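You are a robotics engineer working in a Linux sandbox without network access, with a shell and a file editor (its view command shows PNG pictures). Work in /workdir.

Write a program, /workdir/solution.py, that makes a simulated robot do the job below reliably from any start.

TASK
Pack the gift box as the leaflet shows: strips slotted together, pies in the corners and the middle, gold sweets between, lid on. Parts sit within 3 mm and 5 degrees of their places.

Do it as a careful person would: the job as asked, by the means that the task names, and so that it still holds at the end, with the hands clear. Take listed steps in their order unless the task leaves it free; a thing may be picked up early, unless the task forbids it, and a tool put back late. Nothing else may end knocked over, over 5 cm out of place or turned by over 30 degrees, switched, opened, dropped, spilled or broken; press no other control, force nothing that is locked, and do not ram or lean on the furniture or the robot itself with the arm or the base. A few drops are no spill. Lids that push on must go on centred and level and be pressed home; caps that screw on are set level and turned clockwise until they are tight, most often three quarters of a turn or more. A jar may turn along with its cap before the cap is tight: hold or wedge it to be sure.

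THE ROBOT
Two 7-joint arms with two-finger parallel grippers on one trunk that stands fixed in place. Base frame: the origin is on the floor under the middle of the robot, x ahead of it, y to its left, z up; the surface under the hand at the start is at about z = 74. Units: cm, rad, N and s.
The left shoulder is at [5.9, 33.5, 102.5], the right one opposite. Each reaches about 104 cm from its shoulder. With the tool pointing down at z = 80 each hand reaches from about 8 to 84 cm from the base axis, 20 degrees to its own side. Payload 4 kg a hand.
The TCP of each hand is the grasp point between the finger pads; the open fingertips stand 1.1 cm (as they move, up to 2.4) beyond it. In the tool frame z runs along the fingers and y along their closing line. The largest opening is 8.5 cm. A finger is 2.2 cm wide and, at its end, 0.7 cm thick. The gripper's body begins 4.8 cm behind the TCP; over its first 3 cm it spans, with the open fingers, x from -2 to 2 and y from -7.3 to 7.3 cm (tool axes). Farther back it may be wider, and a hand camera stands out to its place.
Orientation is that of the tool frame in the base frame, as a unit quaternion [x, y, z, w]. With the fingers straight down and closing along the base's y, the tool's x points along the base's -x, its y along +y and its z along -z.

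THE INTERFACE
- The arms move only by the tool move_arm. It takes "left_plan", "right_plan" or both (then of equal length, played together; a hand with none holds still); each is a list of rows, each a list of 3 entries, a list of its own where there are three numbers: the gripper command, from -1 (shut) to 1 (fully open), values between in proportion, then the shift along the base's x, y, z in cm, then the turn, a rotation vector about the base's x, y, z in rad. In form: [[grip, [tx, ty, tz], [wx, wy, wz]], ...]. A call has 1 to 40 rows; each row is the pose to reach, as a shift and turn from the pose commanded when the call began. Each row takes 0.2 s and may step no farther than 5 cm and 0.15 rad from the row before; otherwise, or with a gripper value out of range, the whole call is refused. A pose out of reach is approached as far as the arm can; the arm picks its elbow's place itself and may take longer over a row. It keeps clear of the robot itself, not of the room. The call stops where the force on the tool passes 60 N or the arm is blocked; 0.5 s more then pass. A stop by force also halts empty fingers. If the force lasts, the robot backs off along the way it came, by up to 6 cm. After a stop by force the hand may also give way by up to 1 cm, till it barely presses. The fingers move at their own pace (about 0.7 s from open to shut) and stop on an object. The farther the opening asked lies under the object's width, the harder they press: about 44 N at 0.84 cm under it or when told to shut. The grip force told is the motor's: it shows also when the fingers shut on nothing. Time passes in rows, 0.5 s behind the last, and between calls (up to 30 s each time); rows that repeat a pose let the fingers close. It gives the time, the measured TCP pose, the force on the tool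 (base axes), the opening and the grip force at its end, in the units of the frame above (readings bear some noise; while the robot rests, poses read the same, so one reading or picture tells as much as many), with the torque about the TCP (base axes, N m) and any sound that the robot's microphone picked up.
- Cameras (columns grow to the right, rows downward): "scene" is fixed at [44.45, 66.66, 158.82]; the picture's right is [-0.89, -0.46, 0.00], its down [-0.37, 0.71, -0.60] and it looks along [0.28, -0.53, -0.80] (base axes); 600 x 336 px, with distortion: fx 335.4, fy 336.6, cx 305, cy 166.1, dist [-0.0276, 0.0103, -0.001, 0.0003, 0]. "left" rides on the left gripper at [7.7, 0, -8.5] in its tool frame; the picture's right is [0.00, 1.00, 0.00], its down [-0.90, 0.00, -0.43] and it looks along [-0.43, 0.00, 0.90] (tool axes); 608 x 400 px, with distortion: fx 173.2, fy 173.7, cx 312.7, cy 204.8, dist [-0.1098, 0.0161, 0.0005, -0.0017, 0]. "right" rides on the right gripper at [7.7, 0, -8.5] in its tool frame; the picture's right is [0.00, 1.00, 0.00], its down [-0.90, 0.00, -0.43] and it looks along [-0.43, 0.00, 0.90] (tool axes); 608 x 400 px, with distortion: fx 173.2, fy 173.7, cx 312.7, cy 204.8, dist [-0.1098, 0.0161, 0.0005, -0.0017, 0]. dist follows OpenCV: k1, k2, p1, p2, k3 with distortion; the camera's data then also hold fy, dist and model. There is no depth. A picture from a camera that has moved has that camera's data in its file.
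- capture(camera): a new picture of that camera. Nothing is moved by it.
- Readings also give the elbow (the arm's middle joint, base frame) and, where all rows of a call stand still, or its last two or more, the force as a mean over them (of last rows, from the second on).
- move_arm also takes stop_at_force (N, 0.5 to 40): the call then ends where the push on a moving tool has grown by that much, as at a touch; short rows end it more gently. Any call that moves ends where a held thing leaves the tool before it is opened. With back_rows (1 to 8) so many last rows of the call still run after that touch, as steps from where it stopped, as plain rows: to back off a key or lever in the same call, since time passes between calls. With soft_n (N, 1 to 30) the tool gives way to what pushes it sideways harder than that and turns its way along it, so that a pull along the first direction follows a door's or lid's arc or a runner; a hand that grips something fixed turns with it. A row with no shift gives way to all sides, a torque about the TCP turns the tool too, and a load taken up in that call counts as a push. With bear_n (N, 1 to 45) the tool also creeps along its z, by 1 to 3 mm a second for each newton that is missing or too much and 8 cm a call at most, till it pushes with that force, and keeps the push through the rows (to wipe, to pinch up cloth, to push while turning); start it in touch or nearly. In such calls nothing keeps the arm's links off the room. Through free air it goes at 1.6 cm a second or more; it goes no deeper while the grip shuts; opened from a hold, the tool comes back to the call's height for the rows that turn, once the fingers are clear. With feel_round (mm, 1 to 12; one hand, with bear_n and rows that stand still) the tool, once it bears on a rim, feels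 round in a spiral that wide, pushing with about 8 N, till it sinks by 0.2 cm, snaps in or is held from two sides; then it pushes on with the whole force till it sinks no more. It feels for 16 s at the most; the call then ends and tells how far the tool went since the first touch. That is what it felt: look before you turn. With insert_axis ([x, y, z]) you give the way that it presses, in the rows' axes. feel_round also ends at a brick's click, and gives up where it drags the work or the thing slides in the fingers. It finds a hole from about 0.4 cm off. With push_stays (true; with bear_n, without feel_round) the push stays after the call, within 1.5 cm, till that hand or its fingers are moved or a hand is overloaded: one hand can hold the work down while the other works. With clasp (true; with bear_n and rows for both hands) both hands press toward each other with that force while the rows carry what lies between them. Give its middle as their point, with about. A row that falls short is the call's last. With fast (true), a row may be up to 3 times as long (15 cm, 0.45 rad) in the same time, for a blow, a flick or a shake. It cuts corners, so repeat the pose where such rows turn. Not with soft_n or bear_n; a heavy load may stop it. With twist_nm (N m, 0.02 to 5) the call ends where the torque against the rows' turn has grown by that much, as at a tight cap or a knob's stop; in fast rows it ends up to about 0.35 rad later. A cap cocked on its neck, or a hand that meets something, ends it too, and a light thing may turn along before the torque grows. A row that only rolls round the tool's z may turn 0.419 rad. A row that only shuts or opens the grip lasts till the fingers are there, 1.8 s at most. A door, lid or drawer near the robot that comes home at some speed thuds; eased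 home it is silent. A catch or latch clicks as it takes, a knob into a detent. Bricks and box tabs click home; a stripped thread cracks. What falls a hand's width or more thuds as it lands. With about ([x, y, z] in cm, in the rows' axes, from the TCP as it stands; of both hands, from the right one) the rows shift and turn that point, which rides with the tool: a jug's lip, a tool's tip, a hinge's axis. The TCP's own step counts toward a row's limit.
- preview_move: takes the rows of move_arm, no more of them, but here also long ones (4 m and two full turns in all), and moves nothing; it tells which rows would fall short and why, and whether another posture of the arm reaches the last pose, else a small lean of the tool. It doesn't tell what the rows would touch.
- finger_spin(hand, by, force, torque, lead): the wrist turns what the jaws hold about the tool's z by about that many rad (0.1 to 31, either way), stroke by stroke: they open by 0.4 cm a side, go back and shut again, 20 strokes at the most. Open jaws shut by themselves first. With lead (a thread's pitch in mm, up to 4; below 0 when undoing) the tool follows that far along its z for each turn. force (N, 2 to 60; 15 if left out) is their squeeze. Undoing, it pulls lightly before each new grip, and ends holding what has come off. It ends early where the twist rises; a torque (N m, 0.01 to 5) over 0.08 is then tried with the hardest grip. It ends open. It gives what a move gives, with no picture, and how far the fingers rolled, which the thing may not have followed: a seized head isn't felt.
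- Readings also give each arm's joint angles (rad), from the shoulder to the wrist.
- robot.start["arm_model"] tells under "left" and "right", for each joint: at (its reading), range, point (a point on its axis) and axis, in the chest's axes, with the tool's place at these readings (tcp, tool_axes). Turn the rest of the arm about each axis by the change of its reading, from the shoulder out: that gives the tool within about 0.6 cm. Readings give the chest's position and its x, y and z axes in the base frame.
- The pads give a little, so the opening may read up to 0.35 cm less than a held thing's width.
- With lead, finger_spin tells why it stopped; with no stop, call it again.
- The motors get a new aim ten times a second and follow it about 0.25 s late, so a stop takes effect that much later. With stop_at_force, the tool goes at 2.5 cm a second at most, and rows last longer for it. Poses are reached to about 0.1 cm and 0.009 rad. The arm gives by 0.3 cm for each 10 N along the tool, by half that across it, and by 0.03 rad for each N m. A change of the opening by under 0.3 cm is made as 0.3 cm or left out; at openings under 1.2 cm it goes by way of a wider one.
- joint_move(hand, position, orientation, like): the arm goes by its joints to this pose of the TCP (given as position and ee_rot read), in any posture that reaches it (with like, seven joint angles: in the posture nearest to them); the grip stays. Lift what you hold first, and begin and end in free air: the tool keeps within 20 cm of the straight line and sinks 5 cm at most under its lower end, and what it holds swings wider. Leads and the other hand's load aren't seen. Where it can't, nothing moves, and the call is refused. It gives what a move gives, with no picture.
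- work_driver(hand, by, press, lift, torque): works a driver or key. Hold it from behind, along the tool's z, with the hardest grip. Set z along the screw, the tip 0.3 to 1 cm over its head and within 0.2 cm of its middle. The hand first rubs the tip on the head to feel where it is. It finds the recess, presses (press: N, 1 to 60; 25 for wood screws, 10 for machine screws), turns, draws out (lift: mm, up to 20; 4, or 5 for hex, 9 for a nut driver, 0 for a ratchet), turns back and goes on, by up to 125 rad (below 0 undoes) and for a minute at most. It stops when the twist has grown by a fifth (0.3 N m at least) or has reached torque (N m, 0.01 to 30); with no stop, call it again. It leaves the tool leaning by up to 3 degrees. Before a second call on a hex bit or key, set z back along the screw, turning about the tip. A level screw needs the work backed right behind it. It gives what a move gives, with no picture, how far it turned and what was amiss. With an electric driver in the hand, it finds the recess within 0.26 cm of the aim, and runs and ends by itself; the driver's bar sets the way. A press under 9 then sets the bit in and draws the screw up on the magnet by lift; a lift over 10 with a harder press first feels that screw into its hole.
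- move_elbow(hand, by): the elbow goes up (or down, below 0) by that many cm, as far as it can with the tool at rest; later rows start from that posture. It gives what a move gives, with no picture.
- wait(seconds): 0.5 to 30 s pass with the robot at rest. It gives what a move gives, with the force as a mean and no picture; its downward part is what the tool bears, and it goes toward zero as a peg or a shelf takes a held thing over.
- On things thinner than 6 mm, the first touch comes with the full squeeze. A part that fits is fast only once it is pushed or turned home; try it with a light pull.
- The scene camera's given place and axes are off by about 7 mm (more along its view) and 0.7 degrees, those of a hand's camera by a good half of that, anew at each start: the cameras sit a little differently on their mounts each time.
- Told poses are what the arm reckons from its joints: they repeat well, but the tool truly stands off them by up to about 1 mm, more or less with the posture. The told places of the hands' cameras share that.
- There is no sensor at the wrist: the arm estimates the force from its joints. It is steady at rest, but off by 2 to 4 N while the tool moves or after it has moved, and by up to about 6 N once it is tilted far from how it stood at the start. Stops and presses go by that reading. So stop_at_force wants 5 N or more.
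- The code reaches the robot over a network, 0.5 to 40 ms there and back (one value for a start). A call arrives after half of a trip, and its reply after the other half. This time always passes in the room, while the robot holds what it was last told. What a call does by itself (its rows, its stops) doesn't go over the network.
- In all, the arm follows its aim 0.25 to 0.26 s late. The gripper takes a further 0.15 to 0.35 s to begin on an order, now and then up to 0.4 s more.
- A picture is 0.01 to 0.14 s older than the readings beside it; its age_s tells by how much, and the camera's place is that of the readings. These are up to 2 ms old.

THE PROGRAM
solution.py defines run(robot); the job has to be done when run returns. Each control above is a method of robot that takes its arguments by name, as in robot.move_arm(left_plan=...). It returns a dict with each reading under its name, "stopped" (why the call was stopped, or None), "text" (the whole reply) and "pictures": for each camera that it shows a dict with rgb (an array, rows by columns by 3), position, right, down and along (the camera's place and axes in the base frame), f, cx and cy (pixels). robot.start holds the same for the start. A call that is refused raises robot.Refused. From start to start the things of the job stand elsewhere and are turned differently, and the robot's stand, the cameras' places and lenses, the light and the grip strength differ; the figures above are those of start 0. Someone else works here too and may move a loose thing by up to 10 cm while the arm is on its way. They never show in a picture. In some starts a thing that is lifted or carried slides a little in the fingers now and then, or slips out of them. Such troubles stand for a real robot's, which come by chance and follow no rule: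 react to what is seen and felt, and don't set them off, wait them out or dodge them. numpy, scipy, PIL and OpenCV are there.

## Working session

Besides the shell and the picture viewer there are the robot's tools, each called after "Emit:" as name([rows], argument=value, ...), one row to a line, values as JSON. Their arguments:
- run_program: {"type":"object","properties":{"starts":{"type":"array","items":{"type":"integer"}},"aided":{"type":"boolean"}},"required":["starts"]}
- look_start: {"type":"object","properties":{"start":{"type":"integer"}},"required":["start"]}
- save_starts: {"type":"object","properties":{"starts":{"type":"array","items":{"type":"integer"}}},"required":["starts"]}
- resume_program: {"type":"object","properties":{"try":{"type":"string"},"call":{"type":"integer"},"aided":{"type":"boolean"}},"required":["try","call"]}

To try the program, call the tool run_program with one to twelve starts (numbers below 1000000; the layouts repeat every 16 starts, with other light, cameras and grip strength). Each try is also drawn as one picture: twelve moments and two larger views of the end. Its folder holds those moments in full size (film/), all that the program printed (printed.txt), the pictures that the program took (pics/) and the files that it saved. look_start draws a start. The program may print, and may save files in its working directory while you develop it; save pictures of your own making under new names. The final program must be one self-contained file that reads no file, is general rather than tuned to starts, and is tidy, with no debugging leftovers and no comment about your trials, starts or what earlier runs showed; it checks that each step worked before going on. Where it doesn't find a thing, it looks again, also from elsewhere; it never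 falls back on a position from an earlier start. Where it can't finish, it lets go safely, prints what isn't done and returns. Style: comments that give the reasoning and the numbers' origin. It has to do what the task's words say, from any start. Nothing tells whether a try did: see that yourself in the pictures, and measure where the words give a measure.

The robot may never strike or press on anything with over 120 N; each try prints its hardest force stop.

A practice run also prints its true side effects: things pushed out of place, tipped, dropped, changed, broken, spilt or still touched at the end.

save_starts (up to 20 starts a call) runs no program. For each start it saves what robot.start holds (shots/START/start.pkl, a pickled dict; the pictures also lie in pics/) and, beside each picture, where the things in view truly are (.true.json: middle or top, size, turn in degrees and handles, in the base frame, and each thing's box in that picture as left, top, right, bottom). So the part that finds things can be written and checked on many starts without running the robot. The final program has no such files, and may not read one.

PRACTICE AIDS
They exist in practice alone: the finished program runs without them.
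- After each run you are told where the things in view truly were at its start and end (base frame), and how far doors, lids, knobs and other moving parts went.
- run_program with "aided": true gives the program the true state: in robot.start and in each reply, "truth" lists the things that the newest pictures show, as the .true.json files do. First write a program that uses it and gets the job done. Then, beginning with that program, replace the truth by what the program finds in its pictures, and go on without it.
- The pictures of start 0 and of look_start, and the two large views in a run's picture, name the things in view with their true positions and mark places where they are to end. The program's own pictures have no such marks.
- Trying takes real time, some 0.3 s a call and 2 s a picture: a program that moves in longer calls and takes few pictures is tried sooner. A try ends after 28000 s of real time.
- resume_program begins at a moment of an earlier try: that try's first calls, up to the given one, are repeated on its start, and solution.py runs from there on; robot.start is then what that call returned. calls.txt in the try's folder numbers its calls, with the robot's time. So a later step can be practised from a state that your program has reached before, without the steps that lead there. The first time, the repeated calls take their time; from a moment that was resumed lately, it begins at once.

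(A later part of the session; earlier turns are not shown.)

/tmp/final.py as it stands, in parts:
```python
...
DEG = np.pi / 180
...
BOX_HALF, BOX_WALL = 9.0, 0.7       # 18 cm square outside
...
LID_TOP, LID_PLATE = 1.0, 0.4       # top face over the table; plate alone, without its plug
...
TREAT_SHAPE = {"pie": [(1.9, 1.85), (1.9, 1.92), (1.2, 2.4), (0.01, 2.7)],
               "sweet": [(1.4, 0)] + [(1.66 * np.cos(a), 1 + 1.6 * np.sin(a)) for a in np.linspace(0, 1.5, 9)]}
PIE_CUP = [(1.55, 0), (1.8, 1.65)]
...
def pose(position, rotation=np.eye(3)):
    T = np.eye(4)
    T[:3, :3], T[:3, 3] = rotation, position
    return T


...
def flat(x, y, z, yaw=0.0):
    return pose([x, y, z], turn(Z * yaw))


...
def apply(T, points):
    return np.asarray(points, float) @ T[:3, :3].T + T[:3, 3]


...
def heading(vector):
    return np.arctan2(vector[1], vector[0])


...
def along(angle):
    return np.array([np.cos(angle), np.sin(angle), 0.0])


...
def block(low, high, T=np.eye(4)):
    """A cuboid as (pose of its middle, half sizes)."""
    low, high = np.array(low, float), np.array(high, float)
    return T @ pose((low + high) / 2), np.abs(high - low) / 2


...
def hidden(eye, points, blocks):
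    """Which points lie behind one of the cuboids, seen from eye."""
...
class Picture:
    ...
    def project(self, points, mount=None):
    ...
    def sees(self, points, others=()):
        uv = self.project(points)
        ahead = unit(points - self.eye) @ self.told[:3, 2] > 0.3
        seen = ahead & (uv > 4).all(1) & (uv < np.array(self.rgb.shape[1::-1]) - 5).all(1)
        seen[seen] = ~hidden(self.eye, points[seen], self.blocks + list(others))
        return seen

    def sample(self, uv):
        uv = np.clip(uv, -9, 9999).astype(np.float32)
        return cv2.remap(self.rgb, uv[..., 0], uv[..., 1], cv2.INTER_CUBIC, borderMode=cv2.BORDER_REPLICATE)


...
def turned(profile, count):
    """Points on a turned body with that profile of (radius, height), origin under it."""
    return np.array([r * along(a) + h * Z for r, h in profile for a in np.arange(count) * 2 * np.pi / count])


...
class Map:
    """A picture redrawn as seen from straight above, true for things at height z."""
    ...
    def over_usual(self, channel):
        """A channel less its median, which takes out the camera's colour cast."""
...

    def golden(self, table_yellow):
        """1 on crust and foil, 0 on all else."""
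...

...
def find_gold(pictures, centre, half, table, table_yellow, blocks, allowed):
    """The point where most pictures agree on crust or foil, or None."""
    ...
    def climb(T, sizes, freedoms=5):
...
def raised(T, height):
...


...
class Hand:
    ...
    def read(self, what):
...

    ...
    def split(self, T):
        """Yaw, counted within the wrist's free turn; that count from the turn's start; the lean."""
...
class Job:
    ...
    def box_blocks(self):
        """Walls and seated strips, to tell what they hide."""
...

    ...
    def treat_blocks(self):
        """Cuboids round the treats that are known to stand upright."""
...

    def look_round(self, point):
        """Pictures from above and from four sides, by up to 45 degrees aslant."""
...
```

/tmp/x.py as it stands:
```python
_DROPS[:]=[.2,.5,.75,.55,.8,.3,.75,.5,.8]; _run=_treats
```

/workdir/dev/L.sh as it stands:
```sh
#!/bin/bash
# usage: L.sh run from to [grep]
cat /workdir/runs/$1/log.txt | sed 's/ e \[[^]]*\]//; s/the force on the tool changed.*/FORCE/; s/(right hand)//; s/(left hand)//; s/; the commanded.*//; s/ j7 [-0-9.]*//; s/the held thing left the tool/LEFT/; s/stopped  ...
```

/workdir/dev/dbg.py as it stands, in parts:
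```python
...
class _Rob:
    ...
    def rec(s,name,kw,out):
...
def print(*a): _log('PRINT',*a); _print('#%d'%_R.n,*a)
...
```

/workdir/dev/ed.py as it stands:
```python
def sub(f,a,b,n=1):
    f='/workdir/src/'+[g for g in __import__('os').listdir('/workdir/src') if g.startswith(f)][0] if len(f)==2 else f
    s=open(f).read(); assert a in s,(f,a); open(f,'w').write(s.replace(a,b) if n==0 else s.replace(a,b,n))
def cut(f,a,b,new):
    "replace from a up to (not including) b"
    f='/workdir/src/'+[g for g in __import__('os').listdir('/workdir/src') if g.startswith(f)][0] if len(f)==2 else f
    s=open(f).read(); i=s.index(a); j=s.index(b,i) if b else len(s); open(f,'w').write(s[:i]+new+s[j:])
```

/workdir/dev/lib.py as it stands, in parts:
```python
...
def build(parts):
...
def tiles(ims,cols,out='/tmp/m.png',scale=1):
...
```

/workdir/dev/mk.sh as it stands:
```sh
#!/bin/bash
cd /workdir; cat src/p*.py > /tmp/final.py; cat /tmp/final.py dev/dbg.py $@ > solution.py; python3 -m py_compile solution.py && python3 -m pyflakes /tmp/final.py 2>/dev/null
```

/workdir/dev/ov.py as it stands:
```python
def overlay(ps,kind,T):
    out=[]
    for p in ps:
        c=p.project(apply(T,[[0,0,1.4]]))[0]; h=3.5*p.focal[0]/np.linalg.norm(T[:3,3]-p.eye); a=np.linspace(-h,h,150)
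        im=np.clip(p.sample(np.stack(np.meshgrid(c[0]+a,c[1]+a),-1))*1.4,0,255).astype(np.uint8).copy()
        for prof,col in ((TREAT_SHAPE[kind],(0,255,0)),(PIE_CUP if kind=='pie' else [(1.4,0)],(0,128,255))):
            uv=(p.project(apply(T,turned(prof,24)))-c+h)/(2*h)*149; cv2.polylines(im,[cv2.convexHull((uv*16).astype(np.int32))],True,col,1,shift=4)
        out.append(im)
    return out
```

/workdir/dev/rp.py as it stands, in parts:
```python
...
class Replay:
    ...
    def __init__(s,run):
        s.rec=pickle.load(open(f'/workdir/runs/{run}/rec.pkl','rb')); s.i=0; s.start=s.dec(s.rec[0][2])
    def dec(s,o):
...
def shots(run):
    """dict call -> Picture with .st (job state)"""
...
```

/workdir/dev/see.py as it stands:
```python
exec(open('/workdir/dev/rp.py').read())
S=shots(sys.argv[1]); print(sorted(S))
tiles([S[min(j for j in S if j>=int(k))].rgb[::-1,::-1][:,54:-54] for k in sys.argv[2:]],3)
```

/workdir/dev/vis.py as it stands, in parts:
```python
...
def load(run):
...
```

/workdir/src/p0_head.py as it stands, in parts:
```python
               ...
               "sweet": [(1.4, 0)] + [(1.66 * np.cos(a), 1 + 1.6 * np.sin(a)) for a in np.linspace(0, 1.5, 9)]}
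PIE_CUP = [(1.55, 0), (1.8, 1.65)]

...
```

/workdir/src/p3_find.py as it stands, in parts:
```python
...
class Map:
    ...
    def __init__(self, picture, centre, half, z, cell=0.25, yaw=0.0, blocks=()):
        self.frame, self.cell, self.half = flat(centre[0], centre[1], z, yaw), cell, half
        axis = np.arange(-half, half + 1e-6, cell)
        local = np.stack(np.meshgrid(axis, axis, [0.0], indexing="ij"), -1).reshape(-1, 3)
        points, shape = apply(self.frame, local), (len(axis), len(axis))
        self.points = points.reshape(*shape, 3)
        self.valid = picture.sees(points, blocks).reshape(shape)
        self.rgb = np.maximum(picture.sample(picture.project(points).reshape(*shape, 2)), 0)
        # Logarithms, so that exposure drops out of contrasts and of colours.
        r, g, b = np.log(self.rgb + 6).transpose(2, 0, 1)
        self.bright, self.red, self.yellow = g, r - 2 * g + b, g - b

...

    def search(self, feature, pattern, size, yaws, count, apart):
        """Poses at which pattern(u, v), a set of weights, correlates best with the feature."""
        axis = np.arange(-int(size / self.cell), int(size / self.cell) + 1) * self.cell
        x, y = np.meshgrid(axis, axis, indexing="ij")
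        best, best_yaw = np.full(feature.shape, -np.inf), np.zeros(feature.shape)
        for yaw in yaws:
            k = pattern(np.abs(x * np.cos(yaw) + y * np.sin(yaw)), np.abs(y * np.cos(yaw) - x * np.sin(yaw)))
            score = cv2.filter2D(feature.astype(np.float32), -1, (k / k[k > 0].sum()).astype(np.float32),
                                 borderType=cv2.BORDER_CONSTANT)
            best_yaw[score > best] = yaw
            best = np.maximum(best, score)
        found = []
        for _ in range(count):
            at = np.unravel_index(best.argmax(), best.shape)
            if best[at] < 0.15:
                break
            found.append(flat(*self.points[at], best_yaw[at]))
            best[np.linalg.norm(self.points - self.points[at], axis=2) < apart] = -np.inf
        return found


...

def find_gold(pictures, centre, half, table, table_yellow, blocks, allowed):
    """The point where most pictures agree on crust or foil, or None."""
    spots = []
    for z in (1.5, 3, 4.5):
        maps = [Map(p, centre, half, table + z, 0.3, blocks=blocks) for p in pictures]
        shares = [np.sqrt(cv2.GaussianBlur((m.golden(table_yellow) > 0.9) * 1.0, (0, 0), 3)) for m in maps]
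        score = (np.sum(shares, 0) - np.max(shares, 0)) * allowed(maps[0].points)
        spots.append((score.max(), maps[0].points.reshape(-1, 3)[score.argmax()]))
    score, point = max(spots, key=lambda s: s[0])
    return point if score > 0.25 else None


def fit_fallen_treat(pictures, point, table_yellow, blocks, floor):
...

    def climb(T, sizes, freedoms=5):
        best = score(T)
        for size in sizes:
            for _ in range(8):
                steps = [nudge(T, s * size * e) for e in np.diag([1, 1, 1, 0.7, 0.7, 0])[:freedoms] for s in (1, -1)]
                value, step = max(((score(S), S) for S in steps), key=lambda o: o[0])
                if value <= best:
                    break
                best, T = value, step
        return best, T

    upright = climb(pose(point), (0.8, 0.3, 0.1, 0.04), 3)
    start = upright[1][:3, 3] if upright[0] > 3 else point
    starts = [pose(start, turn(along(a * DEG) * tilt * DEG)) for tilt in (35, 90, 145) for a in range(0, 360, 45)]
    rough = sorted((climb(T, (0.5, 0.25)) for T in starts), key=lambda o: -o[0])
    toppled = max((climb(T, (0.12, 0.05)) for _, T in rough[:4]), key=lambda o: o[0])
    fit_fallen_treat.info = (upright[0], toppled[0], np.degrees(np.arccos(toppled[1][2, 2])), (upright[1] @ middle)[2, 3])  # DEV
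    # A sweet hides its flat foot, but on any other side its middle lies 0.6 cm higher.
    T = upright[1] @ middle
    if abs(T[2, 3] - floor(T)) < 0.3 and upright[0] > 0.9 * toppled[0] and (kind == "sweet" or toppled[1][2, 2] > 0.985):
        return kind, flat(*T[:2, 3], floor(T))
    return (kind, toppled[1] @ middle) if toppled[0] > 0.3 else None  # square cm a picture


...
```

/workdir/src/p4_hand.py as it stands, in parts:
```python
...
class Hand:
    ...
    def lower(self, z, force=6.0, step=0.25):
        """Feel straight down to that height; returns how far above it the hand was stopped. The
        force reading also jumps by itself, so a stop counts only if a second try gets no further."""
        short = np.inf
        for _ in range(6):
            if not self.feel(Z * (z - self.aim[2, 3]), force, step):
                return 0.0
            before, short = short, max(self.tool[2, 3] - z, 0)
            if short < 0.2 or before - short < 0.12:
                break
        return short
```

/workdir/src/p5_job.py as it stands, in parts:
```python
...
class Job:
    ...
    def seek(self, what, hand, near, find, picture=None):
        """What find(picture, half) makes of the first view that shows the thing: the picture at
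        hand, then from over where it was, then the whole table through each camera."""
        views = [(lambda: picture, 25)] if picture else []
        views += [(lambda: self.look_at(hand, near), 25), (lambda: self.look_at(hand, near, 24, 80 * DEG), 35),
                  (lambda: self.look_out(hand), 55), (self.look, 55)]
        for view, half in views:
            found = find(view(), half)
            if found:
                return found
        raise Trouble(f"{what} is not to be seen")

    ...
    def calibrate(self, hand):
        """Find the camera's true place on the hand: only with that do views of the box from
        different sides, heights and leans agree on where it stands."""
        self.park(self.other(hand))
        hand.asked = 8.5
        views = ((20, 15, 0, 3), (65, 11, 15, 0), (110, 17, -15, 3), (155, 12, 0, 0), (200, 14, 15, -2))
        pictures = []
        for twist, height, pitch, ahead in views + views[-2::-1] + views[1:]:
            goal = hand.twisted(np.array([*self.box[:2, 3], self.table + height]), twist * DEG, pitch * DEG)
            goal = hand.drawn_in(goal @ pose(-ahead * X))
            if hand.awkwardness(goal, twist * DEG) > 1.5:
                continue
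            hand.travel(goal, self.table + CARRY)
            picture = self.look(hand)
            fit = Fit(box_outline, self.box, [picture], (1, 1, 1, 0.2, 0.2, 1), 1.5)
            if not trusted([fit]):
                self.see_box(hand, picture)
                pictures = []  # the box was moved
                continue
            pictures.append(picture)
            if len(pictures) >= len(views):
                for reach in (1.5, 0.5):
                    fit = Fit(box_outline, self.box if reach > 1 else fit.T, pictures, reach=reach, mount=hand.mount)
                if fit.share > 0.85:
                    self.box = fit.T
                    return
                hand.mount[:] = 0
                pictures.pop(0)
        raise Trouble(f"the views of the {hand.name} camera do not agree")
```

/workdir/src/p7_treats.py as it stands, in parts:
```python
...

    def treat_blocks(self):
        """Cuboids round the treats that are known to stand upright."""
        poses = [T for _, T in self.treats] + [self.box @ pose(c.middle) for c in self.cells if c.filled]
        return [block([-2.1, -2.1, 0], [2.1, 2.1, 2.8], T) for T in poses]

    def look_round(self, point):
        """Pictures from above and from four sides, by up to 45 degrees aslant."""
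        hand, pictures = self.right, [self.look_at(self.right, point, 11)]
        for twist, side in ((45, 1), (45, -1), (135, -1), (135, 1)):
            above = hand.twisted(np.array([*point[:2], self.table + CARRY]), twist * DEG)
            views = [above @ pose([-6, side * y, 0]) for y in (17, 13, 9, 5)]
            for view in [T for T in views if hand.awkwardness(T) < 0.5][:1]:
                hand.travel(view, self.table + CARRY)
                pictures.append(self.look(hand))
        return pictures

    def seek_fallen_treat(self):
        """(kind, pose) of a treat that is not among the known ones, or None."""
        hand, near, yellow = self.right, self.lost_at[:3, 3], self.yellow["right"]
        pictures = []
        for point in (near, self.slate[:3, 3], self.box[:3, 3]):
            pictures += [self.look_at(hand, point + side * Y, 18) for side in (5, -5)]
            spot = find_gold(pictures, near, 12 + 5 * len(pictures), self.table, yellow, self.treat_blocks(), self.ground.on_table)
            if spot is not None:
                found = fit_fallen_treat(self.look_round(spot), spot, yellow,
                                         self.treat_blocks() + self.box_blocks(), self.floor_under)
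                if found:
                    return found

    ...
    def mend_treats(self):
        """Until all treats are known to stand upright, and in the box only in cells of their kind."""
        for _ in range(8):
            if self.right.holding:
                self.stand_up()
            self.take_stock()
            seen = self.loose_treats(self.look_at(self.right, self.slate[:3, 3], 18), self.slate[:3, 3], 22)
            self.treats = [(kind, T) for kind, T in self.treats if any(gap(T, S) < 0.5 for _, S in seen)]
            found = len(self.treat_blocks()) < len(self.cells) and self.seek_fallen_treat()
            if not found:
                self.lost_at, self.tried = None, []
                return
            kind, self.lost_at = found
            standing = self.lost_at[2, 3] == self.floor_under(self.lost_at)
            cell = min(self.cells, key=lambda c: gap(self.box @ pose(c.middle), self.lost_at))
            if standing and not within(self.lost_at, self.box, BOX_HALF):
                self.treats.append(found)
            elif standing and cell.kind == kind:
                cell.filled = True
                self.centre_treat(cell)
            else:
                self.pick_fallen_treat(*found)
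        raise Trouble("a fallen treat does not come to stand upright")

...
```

Emit:
resume_program(try="026_start25", call=111, aided=true)

```text
start 25: the program ran to its end; ended at 1117 s after 793 calls; force stops 0; side effects: none; picture: runs/031_start25/film.png
truly, at the start (base frame, cm): wooden gift box middle [59.1, 19.6, 76.1], turned -96.0 degrees; slotted card strip middle [45.5, 41.1, 75.7], turned -67.0 degrees; slotted card strip middle [48.8, 42.5, 75.7], turned -67.0 degrees; slotted card strip middle [52.1, 43.9, 75.7], turned -67.0 degrees; slotted card strip middle [55.4, 45.4, 75.7], turned -67.0 degrees; little pie middle [41.6, -10.9, 76.2], turned -48.0 degrees; foil wrapped sweet middle [56.6, -16.9, 76.1], turned -11.0 degrees; little pie middle [46.4, -16.3, 76.2], turned 26.0 degrees; foil wrapped sweet middle [52.4, -1.3, 76.1], turned 63.0 degrees; little pie middle [51.2, -21.7, 76.2], turned 100.0 degrees; foil wrapped sweet middle [57.2, -6.7, 76.1], turned 137.0 degrees; little pie middle [47.0, -6.1, 76.2], turned 174.0 degrees; foil wrapped sweet middle [61.9, -12.1, 76.1], turned -149.0 degrees; little pie middle [51.8, -11.5, 76.2], turned -112.0 degrees; gift box lid middle [71.5, 45.0, 75.5], turned -96.0 degrees; slate board middle [51.8, -11.5, 74.4], turned -48.0 degrees
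truly, at the end (base frame, cm): wooden gift box middle [42.3, 16.2, 76.1], turned -96.0 degrees; slotted card strip middle [45.1, 15.9, 75.6], turned -96.0 degrees; slotted card strip middle [39.6, 16.5, 75.6], turned -96.0 degrees; slotted card strip middle [42.0, 13.4, 75.6], turned 174.0 degrees; slotted card strip middle [42.6, 19.0, 75.6], turned 174.0 degrees; little pie middle [47.3, 10.0, 75.9], turned -73.0 degrees; foil wrapped sweet middle [56.6, -16.9, 76.1], turned -11.0 degrees; little pie middle [46.4, -16.3, 76.2], turned 26.0 degrees; foil wrapped sweet middle [52.4, -1.3, 76.1], turned 63.0 degrees; little pie middle [51.2, -21.7, 76.2], turned 100.0 degrees; foil wrapped sweet middle [57.2, -6.7, 76.1], turned 137.0 degrees; little pie middle [48.6, 21.3, 75.9], turned 174.0 degrees; foil wrapped sweet middle [61.9, -12.1, 76.1], turned -149.0 degrees; little pie middle [43.0, 17.1, 76.3], turned 59.0 degrees; gift box lid middle [71.5, 45.0, 75.5], turned -96.0 degrees; strip rest middle [50.7, 43.3, 74.7], turned -65.0 degrees
rr 0.11
#160 DROP 0.75 [39.18,18.36,82.58]
#164 a pie: it has slipped out of the fingers
#183   pie box [5.7, 5.6, 1.9] tilt 0 est 0 err 0.17
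#202   pie box [5.8, 5.7, 1.9] tilt 0 est 0 err 0.14
#221   pie box [5.7, 5.7, 1.9] tilt 0 est 0 err 0.13
#241   pie box [5.7, 5.7, 1.9] tilt 0 est 0 err 0.14
#261   pie box [5.7, 5.6, 1.9] tilt 0 est 0 err 0.14
#280   pie box [5.7, 5.6, 1.9] tilt 0 est 0 err 0.14
#299   pie box [5.7, 5.7, 1.9] tilt 0 est 0 err 0.13
#318   pie box [5.7, 5.7, 1.9] tilt 0 est 0 err 0.13
#320 a pie: a fallen treat does not come to stand upright
#340   pie box [5.7, 5.6, 1.9] tilt 0 est 0 err 0.11
#359   pie box [5.7, 5.6, 1.9] tilt 0 est 0 err 0.13
#378   pie box [5.7, 5.6, 1.9] tilt 0 est 0 err 0.13
#398   pie box [5.7, 5.7, 1.9] tilt 0 est 0 err 0.13
#417   pie box [5.8, 5.6, 1.9] tilt 0 est 0 err 0.13
#437   pie box [5.7, 5.7, 1.9] tilt 0 est 0 err 0.13
#457   pie box [5.7, 5.7, 1.9] tilt 0 est 0 err 0.13
#476   pie box [5.7, 5.7, 1.9] tilt 0 est 0 err 0.14
#478 a pie: a fallen treat does not come to stand upright
#497   pie box [5.7, 5.7, 1.9] tilt 0 est 0 err 0.14
#517   pie box [5.7, 5.7, 1.9] tilt 0 est 0 err 0.17
#536   pie box [5.7, 5.7, 1.9] tilt 0 est 0 err 0.17
#555   pie box [5.7, 5.7, 1.9] tilt 0 est 0 err 0.13
#575   pie box [5.7, 5.6, 1.9] tilt 0 est 0 err 0.15
#594   pie box [5.7, 5.7, 1.9] tilt 0 est 0 err 0.11
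#614   pie box [5.7, 5.7, 1.9] tilt 0 est 0 err 0.11
#634   pie box [5.7, 5.7, 1.9] tilt 0 est 0 err 0.12
#636 a pie: a fallen treat does not come to stand upright
#655   pie box [5.8, 5.7, 1.9] tilt 0 est 0 err 0.12
#675   pie box [5.7, 5.7, 1.9] tilt 0 est 0 err 0.13
#694   pie box [5.7, 5.7, 1.9] tilt 0 est 0 err 0.13
#713   pie box [5.7, 5.7, 1.9] tilt 0 est 0 err 0.13
#733   pie box [5.7, 5.7, 1.9] tilt 0 est 0 err 0.13
#753   pie box [5.7, 5.7, 1.9] tilt 0 est 0 err 0.11
#772   pie box [5.7, 5.6, 1.9] tilt 0 est 0 err 0.11
#791   pie box [5.7, 5.6, 1.9] tilt 0 est 0 err 0.13
#793 a pie: a fallen treat does not come to stand upright
Traceback (most recent call last):
  File "solution.py", line 1894, in run
    try: _run(_R)
         ~~~~^^^^
  File "solution.py", line 1956, in _treats
    if not cell.centred: _ARMED[:]=[1]; job.attempt('a '+cell.kind,lambda: job.fill(cell),5)
                                        ~~~~~~~~~~~^^^^^^^^^^^^^^^^^^^^^^^^^^^^^^^^^^^^^^^^^
  File "solution.py", line 1790, in attempt
    raise Trouble(f"gave up on {what}")
<run_path>.Trouble: gave up on a pie

calls 793 real 1687
```

```bash
cd /workdir && head -9 runs/031_start25/printed.txt; W=150 dev/L.sh 031_start25 164 204 | grep -v "^   #" | head -30; python3 dev/see.py 031_start25 44 50 53 186 188 200 >/dev/null
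```

```text
#17 DROP 0.2 [47.05,3.36,82.51]
#21 a pie: it has slipped out of the fingers
#43   pie box [6.6, -17.6, 2.2] tilt 0 est 0 err 0.09
#88 DROP 0.5 [45.25,4.24,82.67]
#92 a pie: it has slipped out of the fingers
#114   pie box [2.8, -16.9, 1.4] tilt 0 est 0 err 0.11
#160 DROP 0.75 [39.18,18.36,82.58]
#164 a pie: it has slipped out of the fingers
#183   pie box [5.7, 5.6, 1.9] tilt 0 est 0 err 0.17
  INHAND slotted card strip [1.66,0.87,6.99] tilt 0 turn -96.0
  FIT still_holds pie n0 s0.00 [38.8,18.85,79.15] step [-0.,,0.,0.,0.] E [4.2,-1.75,-4.2] tilt 139 
PRINT a pie: it has slipped out of the fingers
>> mend_treats #166
>> take_stock #166
  FIT treat_in pie n60 s1.00 [48.61,21.41,74.48] step [0.1,0.12,,0.,-0.22] E [-0.01,-0.11,0.07] tilt 0 
  FIT treat_in pie n56 s0.93 [47.39,10.08,74.48] step [0.02,,0.,0.,-0.16] E [-0.09,-0.08,0.07] tilt 0 
PRINT   pie box [5.7, 5.6, 1.9] tilt 0 est 0 err 0.17
  INFO [8.81,8.94,4.92,74.66]
>> centre_treat #183
  FIT treat_in pie n59 s0.98 [48.6,21.34,74.48] step [0.07,0.06,,0.,-0.15] E [0.,-0.04,0.07] tilt 0 
>> take_stock #185
  FIT treat_in pie n60 s1.00 [48.56,21.36,74.48] step [0.09,0.08,,0.,-0.24] E [0.04,-0.06,0.07] tilt 0 
  FIT treat_in pie n57 s0.95 [47.35,10.08,74.48] step [0.02,-0.,,0.,-0.22] E [-0.05,-0.08,0.07] tilt 0 
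PRINT   pie box [5.8, 5.7, 1.9] tilt 0 est 0 err 0.14
  INFO [8.82,8.94,4.92,74.66]
>> centre_treat #202
  FIT treat_in pie n59 s0.98 [48.56,21.35,74.48] step [0.05,0.07,,0.,-0.14] E [0.04,-0.05,0.07] tilt 0 
>> take_stock #204
```

View /tmp/m.png

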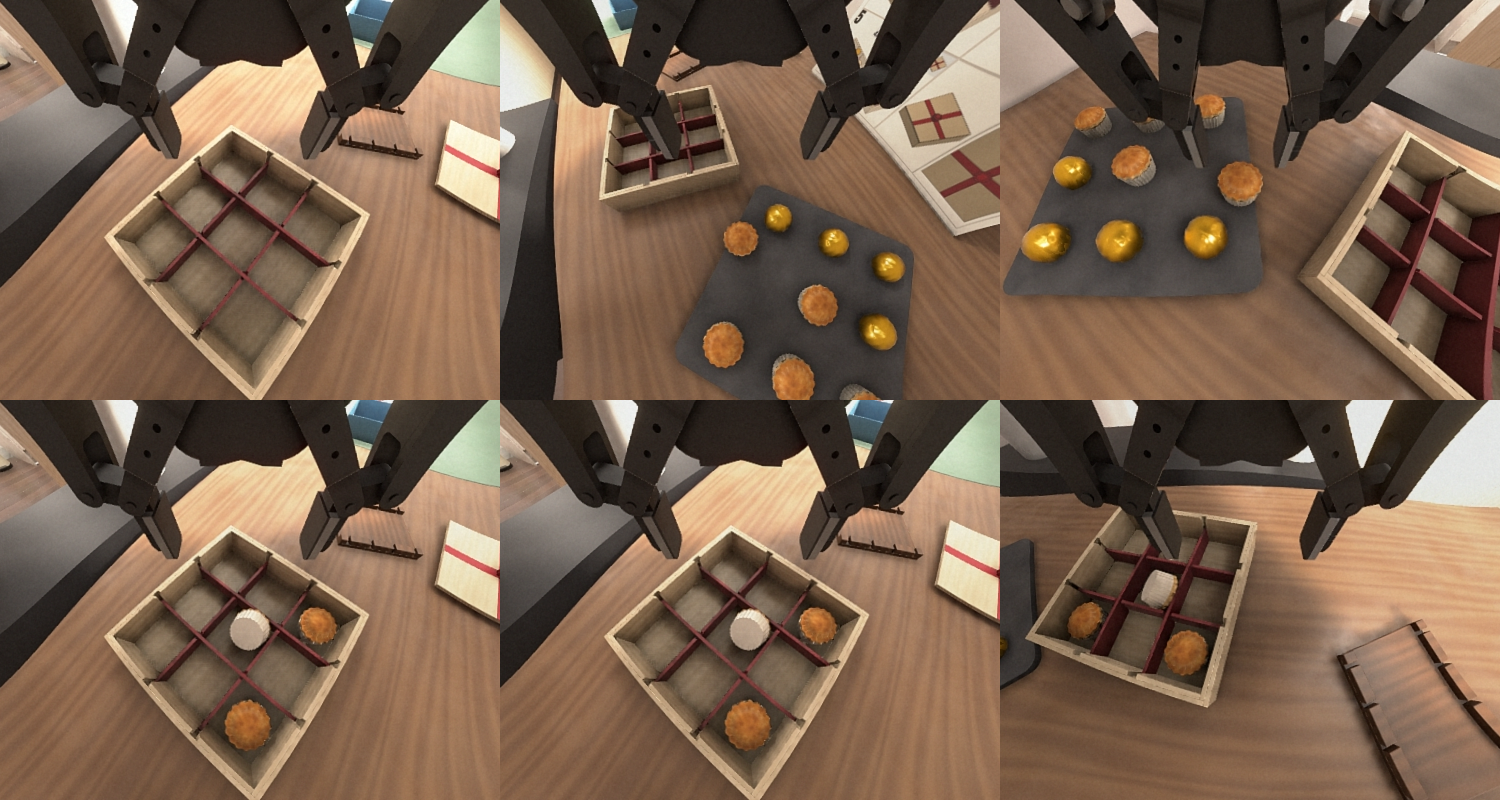

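```bash
cd /workdir && cat > /tmp/c.py <<'E'
exec(open('/workdir/dev/rp.py').read())
def feat(p,pts):
    pts=np.array(pts,float); ok=p.sees(pts)
    if not ok.any(): return '-'
    r,g,b=np.log(np.maximum(p.sample(p.project(pts[ok])[None])[0],0)+6).T; G=np.median(np.log(p.rgb[200:,:,1]+6)) if 0 else np.median(np.log(p.rgb[:200,:,1]+6))
    return '(%.2f %.2f %.1f)'%(np.median(g-b)-p.st['yellow']['right'],np.median(r-g),np.median(g)-G)
J=np.random.randn(30,3)*[.3,.3,0]
S=shots('031_start25')
for k in (186,190,194,196,198,200,202):
    p=S[min(j for j in S if j>=k)]; B=p.st['box']
    print(k,'paper',feat(p,J+[42.8,16.9,76.9]),'rim',feat(p,[apply(B,[8.65*s,y,0]) for s in(1,-1) for y in(-6,0,6)]),'floor',feat(p,J+apply(B,[-5.6,0,-3.7])),'table',feat(p,J*5+[45,0,74]+2*Y),'slate',feat(p,J+[47,-6,74.8]))
for run in sorted(glob.glob('runs/030*')):
    S=shots(run[5:]); log=open(run+'/log.txt').read().split('\n'); k=[int(l.split('#')[1]) for l in log if l.startswith('>> pick_treat')][0]; p=S[sorted(j for j in S if j>k)[1]]; B=p.st['box']
    ps=[np.array(t['centre']) for t in p.truth if 'pie' in t['name']]; ps=[c for c in ps if np.linalg.norm((c-p.eye)[:2])>13]; sl=[t['centre'] for t in p.truth if 'slate' in t['name']]
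    print(run[-2:],'ty %.2f'%p.st['yellow']['right'],'cupside',feat(p,[c+1.65*along(heading(p.eye-c))-.8*Z for c in ps] or [[0,0,0]]),'rim',feat(p,[apply(B,[8.65*s,y,0]) for s in(1,-1) for y in(-6,0,6)]),'table',feat(p,[apply(B,[x,-11,-4.2]) for x in range(-8,9)]),'slate',feat(p,[c+3.5*along(heading(p.eye-c))-1.35*Z for c in ps] or [[0,0,0]]))
E
python3 /tmp/c.py
```

```text
186 paper (-0.08 0.13 0.4) rim (0.01 0.14 0.6) floor (-0.03 0.14 0.2) table (0.06 0.29 -0.2) slate -
190 paper (-0.08 0.13 0.6) rim (-0.01 0.10 0.6) floor (-0.12 0.34 0.1) table (-0.02 0.23 0.1) slate (-0.18 0.06 -0.2)
194 paper (-0.07 0.14 0.4) rim (-0.01 0.15 0.6) floor (-0.03 0.15 0.3) table (0.05 0.30 -0.2) slate -
196 paper (-0.08 0.13 0.4) rim (0.00 0.15 0.5) floor (0.00 0.16 0.1) table - slate -
198 paper (-0.08 0.13 0.6) rim (0.01 0.16 0.6) floor (-0.00 0.16 0.2) table - slate -
200 paper (-0.07 0.12 0.4) rim (0.02 0.16 0.5) floor (-0.01 0.16 0.0) table (0.09 0.24 -0.2) slate (-0.17 0.09 -0.5)
202 paper (-0.08 0.12 0.5) rim (0.01 0.16 0.6) floor (-0.03 0.14 0.3) table (0.06 0.30 -0.2) slate (-0.16 0.08 -0.4)
41 ty 0.12 cupside (-0.07 0.06 -0.3) rim (-0.03 0.04 0.7) table (0.05 0.23 -0.1) slate (-0.16 0.02 -0.4)
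44 ty 0.06 cupside (-0.07 0.04 0.1) rim (0.03 0.09 0.6) table (0.03 0.22 -0.6) slate (-0.17 0.02 -0.4)
46 ty 0.14 cupside (-0.08 0.09 -0.4) rim (-0.01 0.09 0.8) table (0.08 0.31 -0.4) slate (-0.17 0.06 -0.3)
47 ty 0.09 cupside (0.04 0.30 -0.1) rim (-0.03 0.00 0.8) table (0.01 0.27 -0.4) slate (0.04 0.30 -0.1)
48 ty 0.17 cupside (0.03 0.22 -0.3) rim (-0.02 0.10 0.7) table (-0.01 0.19 -0.1) slate (0.03 0.22 -0.3)
49 ty 0.11 cupside (0.02 0.17 0.0) rim (-0.08 -0.02 0.7) table (0.05 0.19 -0.3) slate (0.02 0.17 0.0)
51 ty 0.07 cupside (-0.10 0.00 0.3) rim (0.01 0.08 0.6) table (0.03 0.20 -0.3) slate (-0.20 -0.01 -0.4)
54 ty 0.15 cupside - rim (-0.15 -0.00 0.8) table (-0.01 0.26 -0.2) slate -
55 ty 0.22 cupside - rim (-0.04 0.10 0.9) table (0.01 0.29 -0.3) slate -
59 ty 0.15 cupside (0.01 0.24 -0.0) rim (-0.06 0.05 0.7) table (0.03 0.25 -0.2) slate (0.01 0.24 -0.0)
61 ty 0.11 cupside (0.02 0.26 -0.6) rim (0.00 0.08 0.6) table (0.04 0.25 -0.4) slate (0.02 0.26 -0.6)
64 ty 0.13 cupside (0.06 0.23 -0.5) rim (0.02 0.09 0.6) table (0.03 0.23 -0.3) slate (0.06 0.23 -0.5)
```

```bash
cd /workdir && python3 - <<'E'
exec(open('dev/ed.py').read())
sub('p3','''    def search(self, feature''','''    def paper(self, table_yellow):
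        """1 on a pie's lit cup, -1 on other colours, 0 in doubt. It is 0.08 less yellow than table and box."""
        yellow, red = (cv2.GaussianBlur(c, (0, 0), 0.12 / self.cell) for c in (self.yellow, self.over_usual(self.red)))
        match = np.clip(np.minimum(3 - np.abs(yellow - table_yellow + 0.085) / 0.015, 3 - red / 0.03), -1, 1)
        return np.minimum(match, np.clip(self.over_usual(self.bright) / 0.3, 0, 1)) * self.valid

    def without(self, blocks):
        """The map less all that shows those cuboids, in front of its plane or behind it."""
        beyond = 3 * self.points.reshape(-1, 3) - 2 * self.eye
        self.valid &= ~hidden(self.eye, beyond, blocks).reshape(self.valid.shape)
        return self

    def search(self, feature''')
sub('p3','self.frame, self.cell, self.half = flat(centre[0], centre[1], z, yaw), cell, half','self.frame, self.cell, self.eye = flat(centre[0], centre[1], z, yaw), cell, picture.eye')
cut('p3','def find_gold(','    def climb(','''def treat_blocks(treats):
    return [block([-2.05, -2.05, 0], [2.05, 2.05, 2.7], T) for _, T in treats]


def find_stray(pictures, centre, half, table, table_yellow, known, allowed):
    """The point where most pictures agree on a spot of crust, foil or paper outside the known cuboids."""
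    spots = []
    for z in (1.5, 2.5, 3.5, 4.5):
        maps, blobs = [Map(p, centre, half, table + z, 0.3).without(known) for p in pictures], []
        for m in maps:
            treat = np.maximum(m.golden(table_yellow) ** 3, 0.7 * m.paper(table_yellow))
            blobs.append(np.maximum(cv2.GaussianBlur(treat, (0, 0), 3) - 1.5 * cv2.GaussianBlur(treat, (0, 0), 12), 0))
        score = (np.sum(blobs, 0) - np.max(blobs, 0)) * allowed(maps[0].points)
        spots.append((score.max(), maps[0].points.reshape(-1, 3)[score.argmax()]))
    score, point = max(spots, key=lambda s: s[0])
    find_stray.info = score  # DEV
    return point if score > 0.06 * len(pictures) else None


def fit_fallen_treat(pictures, point, table_yellow, others, blocks, floor):
    """(kind, pose) of the treat that lies near that point in any way, or None: the pose in which its
    parts best cover their colours. One that stands upright is put exactly at the height floor(pose)."""
    maps = [Map(p, point, 6, point[2], 0.08, blocks=blocks + treat_blocks(others)) for p in pictures]
    foil = [m.golden(table_yellow + 0.5)[m.valid & (np.linalg.norm(m.points - point, axis=2) < 1.2)] for m in maps]
    kind = "sweet" if np.concatenate(foil + [[0]]).mean() > 0.4 else "pie"
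    maps = [m.without(treat_blocks([t for t in others if kind in (t[0], "pie")])) for m in maps]
    weights = [np.dstack([2 * m.golden(table_yellow + 0.3 * (kind == "sweet")) - m.valid,
                          0.6 * m.paper(table_yellow)]).astype(np.float32) for m in maps]
    middle = pose(-1.4 * Z)
    parts = [(apply(middle, turned(TREAT_SHAPE[kind], 24)), (1, 0))]
    parts += [(apply(middle, turned(PIE_CUP, 24)), (0, 1))] * (kind == "pie")

    def score(T):
        total = 0
        for m, weight in zip(maps, weights):
            mask = np.zeros_like(weight)
            for skin, paint in parts[::-1] if (m.eye - T[:3, 3]) @ T[:3, 2] > 0 else parts:  # the nearer one last
                rays = apply(T, skin) - m.eye
                cells = (m.eye + rays / rays[:, 2:] * (point - m.eye)[2] - m.points[0, 0]) / m.cell
                cv2.fillConvexPoly(mask, cv2.convexHull((16 * cells[:, 1::-1]).astype(np.int32)), paint, shift=4)
            total += np.vdot(mask, weight) * m.cell ** 2
        return total / len(maps)

''')
sub('p3','start = upright[1][:3, 3] if upright[0] > 3 else point','start = upright[1][:3, 3] if upright[0] > 4 else point')
cut('p7','    def treat_blocks(self):','    def look_round','''    def standing(self):
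        """(kind, pose) of all treats that are known to stand upright."""
        return self.treats + [(c.kind, self.box @ pose(c.middle)) for c in self.cells if c.filled]

''')
cut('p7','            spot = find_gold(','                if found:','''            spot = find_stray(pictures, near, 12 + 5 * len(pictures), self.table, yellow, known, self.ground.on_table)
            if spot is not None:
                found = fit_fallen_treat(self.look_round(spot), spot, yellow, self.standing(), self.box_blocks(), self.floor_under)
''')
sub('p7','''        pictures = []
        for point in (near''','''        known = treat_blocks(self.standing()) + [(self.lid, np.array([BOX_HALF + 0.5, BOX_HALF + 0.5, LID_TOP]))]
        known += [(raised(T, half[2]), half * [1, 1, 0] + 0.15) for T, half in self.box_blocks()[:4]]  # the pale rim
        pictures = []
        for point in (near''')
sub('p7','len(self.treat_blocks())','len(self.standing())')
sub('p7','self.treat_blocks()','treat_blocks(self.standing())',0)
E
cat > dev/ft.py <<'E'
# offline: redo every seek_fallen_treat of the runs with the present source; ft.py runs/.. [-s to show]
exec(open('/workdir/dev/rp.py').read()); exec(open('/workdir/dev/ov.py').read()); exec(build(['p4','p5','p6','p7','p8','p9']))
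import re
ims=[]; lim=int(os.environ.get('N',99)); only=[int(x) for x in os.environ.get('K','').split()]
for run in [a for a in sys.argv[1:] if a[0]!='-']:
    S=shots(run[5:]); log=open(run+'/log.txt').read().split('\n'); rec=pickle.load(open(run+'/rec.pkl','rb')); caps=[]; n=0; seen=set()
    sl=[t for _,_,o in rec for t in o.get('truth') or [] if 'slate' in t['name']][0]
    for l in log:
        if l.startswith('>> take_stock'): caps=[]
        if 'capture' in l and l.startswith('   #'): caps.append(int(l.split()[0][1:]))
        if re.match(r'PRINT   (pie|sweet|none)',l) and n<lim and (not only or caps[-1] in only):
            n+=1; ps=[S[k] for k in caps[2:]]; hi=[p for p in ps if p.st['tool'][2,3]>p.st['table']+15]; lo=ps[len(hi):]; st=ps[-1].st
            ts=list({tuple(np.round(t['centre'],1)):t for k in caps for t in S[k].truth if 'pie' in t['name'] or 'sweet' in t['name']}.values())
            j=Job.__new__(Job); vars(j).update(st); j.slate=flat(*sl['centre'][:2],j.table+.8,sl['yaw']*DEG); ty=st['yellow']['right']
            at=apply(hi[0].st['tool'],4*X)-5*Y; t=max(ts,key=lambda t:(t['tilt']>3)*50-np.linalg.norm(t['centre'][:2]-at[:2]))
            key=(t['tilt'],*np.round(t['centre']))
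            if key in seen: continue
            seen.add(key)
            oth=[('pie' if 'pie' in u['name'] else 'sweet',flat(*u['centre'][:2],u['centre'][2]-1.33,heading(j.box[:3,0]))) for u in ts if np.linalg.norm(np.subtract(u['centre'],t['centre']))>1.5]
            known=treat_blocks(oth)+[(j.lid,np.array([9.5,9.5,1]))]+[(raised(T,h[2]),h*[1,1,0]+.15) for T,h in j.box_blocks()[:4]]
            al=lambda P:(P[...,0]>33)&(P[...,0]<80)
            sp=find_stray(hi[:2],at,22,j.table,ty,known,al); s1=find_stray.info
            find_stray(hi[:2],at,22,j.table,ty,known+[(pose(t['centre']),np.ones(3)*2.2)],al)
            s='%s #%d %s tilt %d spot %.2f (next %.2f) '%(run[-2:],caps[-1],t['name'][-5:],t['tilt'],s1,find_stray.info)
            if sp is not None and lo:
                r=fit_fallen_treat(lo,sp,ty,oth,j.box_blocks(),j.floor_under); s+='d %.1f n%d '%(np.linalg.norm(sp-t['centre']),len(lo))+str(np.round(fit_fallen_treat.info,1).tolist())
                if r: s+=' %s est %.0f err %s'%(r[0],np.degrees(np.arccos(r[1][2,2])),(apply(r[1],1.33*Z)-t['centre']).round(2).tolist()); ims+=(overlay(lo,*r)+[np.zeros((1,1,3))]*5)[:5]
            print(s)
if '-s' in sys.argv: tiles(ims,10)
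E
N=3 python3 dev/ft.py runs/031_start25 -s
```

```text
25 #43 e pie tilt 0 spot 0.69 (next 0.20) d 0.3 n5 [10.7, 10.8, 2.9, 74.7] pie est 0 err [-0.03, 0.0, -0.09]
25 #114 e pie tilt 0 spot 0.70 (next 0.19) d 0.1 n5 [11.1, 11.2, 2.7, 74.0] pie est 0 err [0.01, 0.08, -0.09]
25 #183 e pie tilt 139 spot 0.45 (next 0.19) d 0.2 n4 [-3.7, 5.6, 138.8, 67.9] pie est 139 err [-0.04, 0.14, -0.03]
```

View /tmp/m.png

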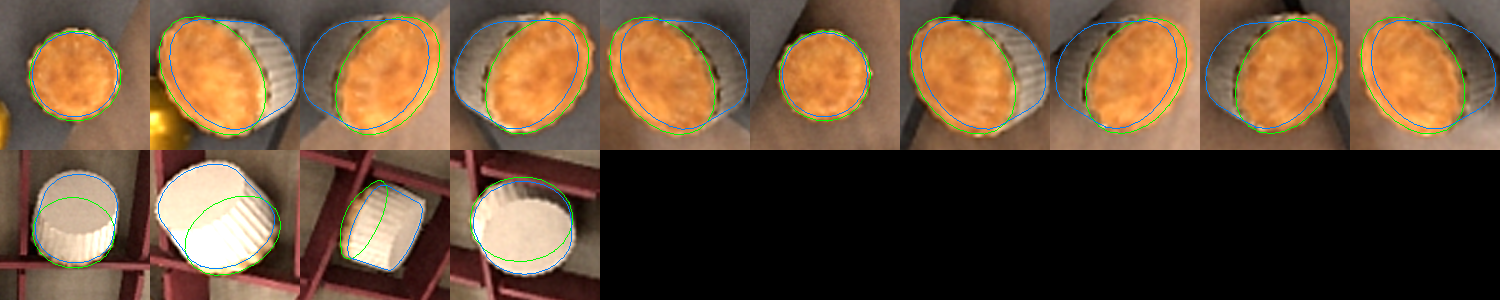

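```bash
cd /workdir && python3 - <<'E'
exec(open('dev/ed.py').read())
sub('p0','PIE_CUP = [(1.55, 0), (1.8, 1.65)]','PIE_CUP = [(1.63, 0), (1.87, 1.65)]')
sub('p3','if toppled[0] > 0.3 else None  # square cm a picture','if toppled[0] > 1.5 else None  # square cm a picture; all of it would be 10')
sub('p7','''                if found:
                    return found
''','''                if found:
                    return found
                known.append((pose(spot), np.full(3, 1.5)))
''')
sub('p7','''        for _ in range(8):
            if self.right.holding:''','''        for _ in range(6):
            if self.right.holding:''')
E
tail -n 2 runs/031_start25/calls.txt | cut -c1-100; sed -i 's/lambda: job.fill(cell),5)/lambda: job.fill(cell),4)/' dev/drop.py
python3 dev/state.py 031_start25 166; echo '_DROPS[:]=[None]; _run=_treats' > /tmp/x.py; dev/mk.sh /tmp/state.py dev/drop.py /tmp/x.py
```

```text
903 1116.7 s move_arm
904 1116.7 s capture
```

```bash
cd /workdir && python3 - <<'E'
import pickle,zlib,base64
ns={}; exec(open('runs/031_start25/state166.py').read(),ns); st=pickle.loads(zlib.decompress(base64.b64decode(ns['_ST']))); print(st['filled'],st['job']['lost_at'][:3,3],len(st['job']['treats']))
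E
```

```text
[True, True, False, False, False, False, False, False, False] [38.80177186 18.84722726 79.149441  ] 6
```

Emit:
resume_program(try="031_start25", call=277, aided=true)

```text
start 25: the program ran to its end; ended at 796 s after 312 calls; force stops 0; side effects: none; picture: runs/032_start25/film.png
truly, at the start (base frame, cm): wooden gift box middle [59.1, 19.6, 76.1], turned -96.0 degrees; slotted card strip middle [45.5, 41.1, 75.7], turned -67.0 degrees; slotted card strip middle [48.8, 42.5, 75.7], turned -67.0 degrees; slotted card strip middle [52.1, 43.9, 75.7], turned -67.0 degrees; slotted card strip middle [55.4, 45.4, 75.7], turned -67.0 degrees; little pie middle [41.6, -10.9, 76.2], turned -48.0 degrees; foil wrapped sweet middle [56.6, -16.9, 76.1], turned -11.0 degrees; little pie middle [46.4, -16.3, 76.2], turned 26.0 degrees; foil wrapped sweet middle [52.4, -1.3, 76.1], turned 63.0 degrees; little pie middle [51.2, -21.7, 76.2], turned 100.0 degrees; foil wrapped sweet middle [57.2, -6.7, 76.1], turned 137.0 degrees; little pie middle [47.0, -6.1, 76.2], turned 174.0 degrees; foil wrapped sweet middle [61.9, -12.1, 76.1], turned -149.0 degrees; little pie middle [51.8, -11.5, 76.2], turned -112.0 degrees; gift box lid middle [71.5, 45.0, 75.5], turned -96.0 degrees; slate board middle [51.8, -11.5, 74.4], turned -48.0 degrees
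truly, at the end (base frame, cm): wooden gift box middle [42.1, 15.7, 76.1], turned -105.0 degrees; slotted card strip middle [44.7, 15.0, 75.6], turned -105.0 degrees; slotted card strip middle [39.3, 16.4, 75.8], turned -105.0 degrees; slotted card strip middle [41.3, 13.0, 75.7], turned 165.0 degrees; slotted card strip middle [43.2, 20.4, 77.9], turned 149.0 degrees; little pie middle [46.2, 9.0, 75.9], turned -80.0 degrees; foil wrapped sweet middle [56.6, -16.9, 76.1], turned -11.0 degrees; little pie middle [46.4, -16.3, 76.2], turned 26.0 degrees; foil wrapped sweet middle [52.4, -1.3, 76.1], turned 63.0 degrees; little pie middle [51.2, -21.7, 76.2], turned 100.0 degrees; foil wrapped sweet middle [57.2, -6.7, 76.1], turned 137.0 degrees; little pie middle [48.9, 20.1, 75.9], turned 167.0 degrees; foil wrapped sweet middle [61.9, -12.1, 76.1], turned -149.0 degrees; little pie middle [41.8, 16.9, 76.3], turned 171.0 degrees; gift box lid middle [71.5, 45.0, 75.5], turned -96.0 degrees; packing leaflet middle [91.2, 8.7, 87.3], turned -82.0 degrees
#20   pie box [0.6, 0.9, 2.3] tilt 139 est 130 err 0.19
#38 a pie: it has slipped out of the fingers
#71   pie box [24.1, -24.5, 2.1] tilt 0 est 148 err 15.58
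#126 a pie: the fingers missed the pie
#142   pie box [24.1, -24.5, 2.1] tilt 0 est 148 err 19.62
#191 a pie: it has slipped out of the fingers
#213   pie box [-0.8, 0.5, 2.4] tilt 80 est 80 err 0.21
#260   pie box [5.5, 5.9, 1.9] tilt 0 est 127 err 29.69
#312 a pie: the fingers missed the pie
Traceback (most recent call last):
  File "solution.py", line 1912, in run
    try: _run(_R)
         ~~~~^^^^
  File "solution.py", line 1974, in _treats
    if not cell.centred: _ARMED[:]=[1]; job.attempt('a '+cell.kind,lambda: job.fill(cell),4)
                                        ~~~~~~~~~~~^^^^^^^^^^^^^^^^^^^^^^^^^^^^^^^^^^^^^^^^^
  File "solution.py", line 1808, in attempt
    raise Trouble(f"gave up on {what}")
<run_path>.Trouble: gave up on a pie

calls 312 real 718
```

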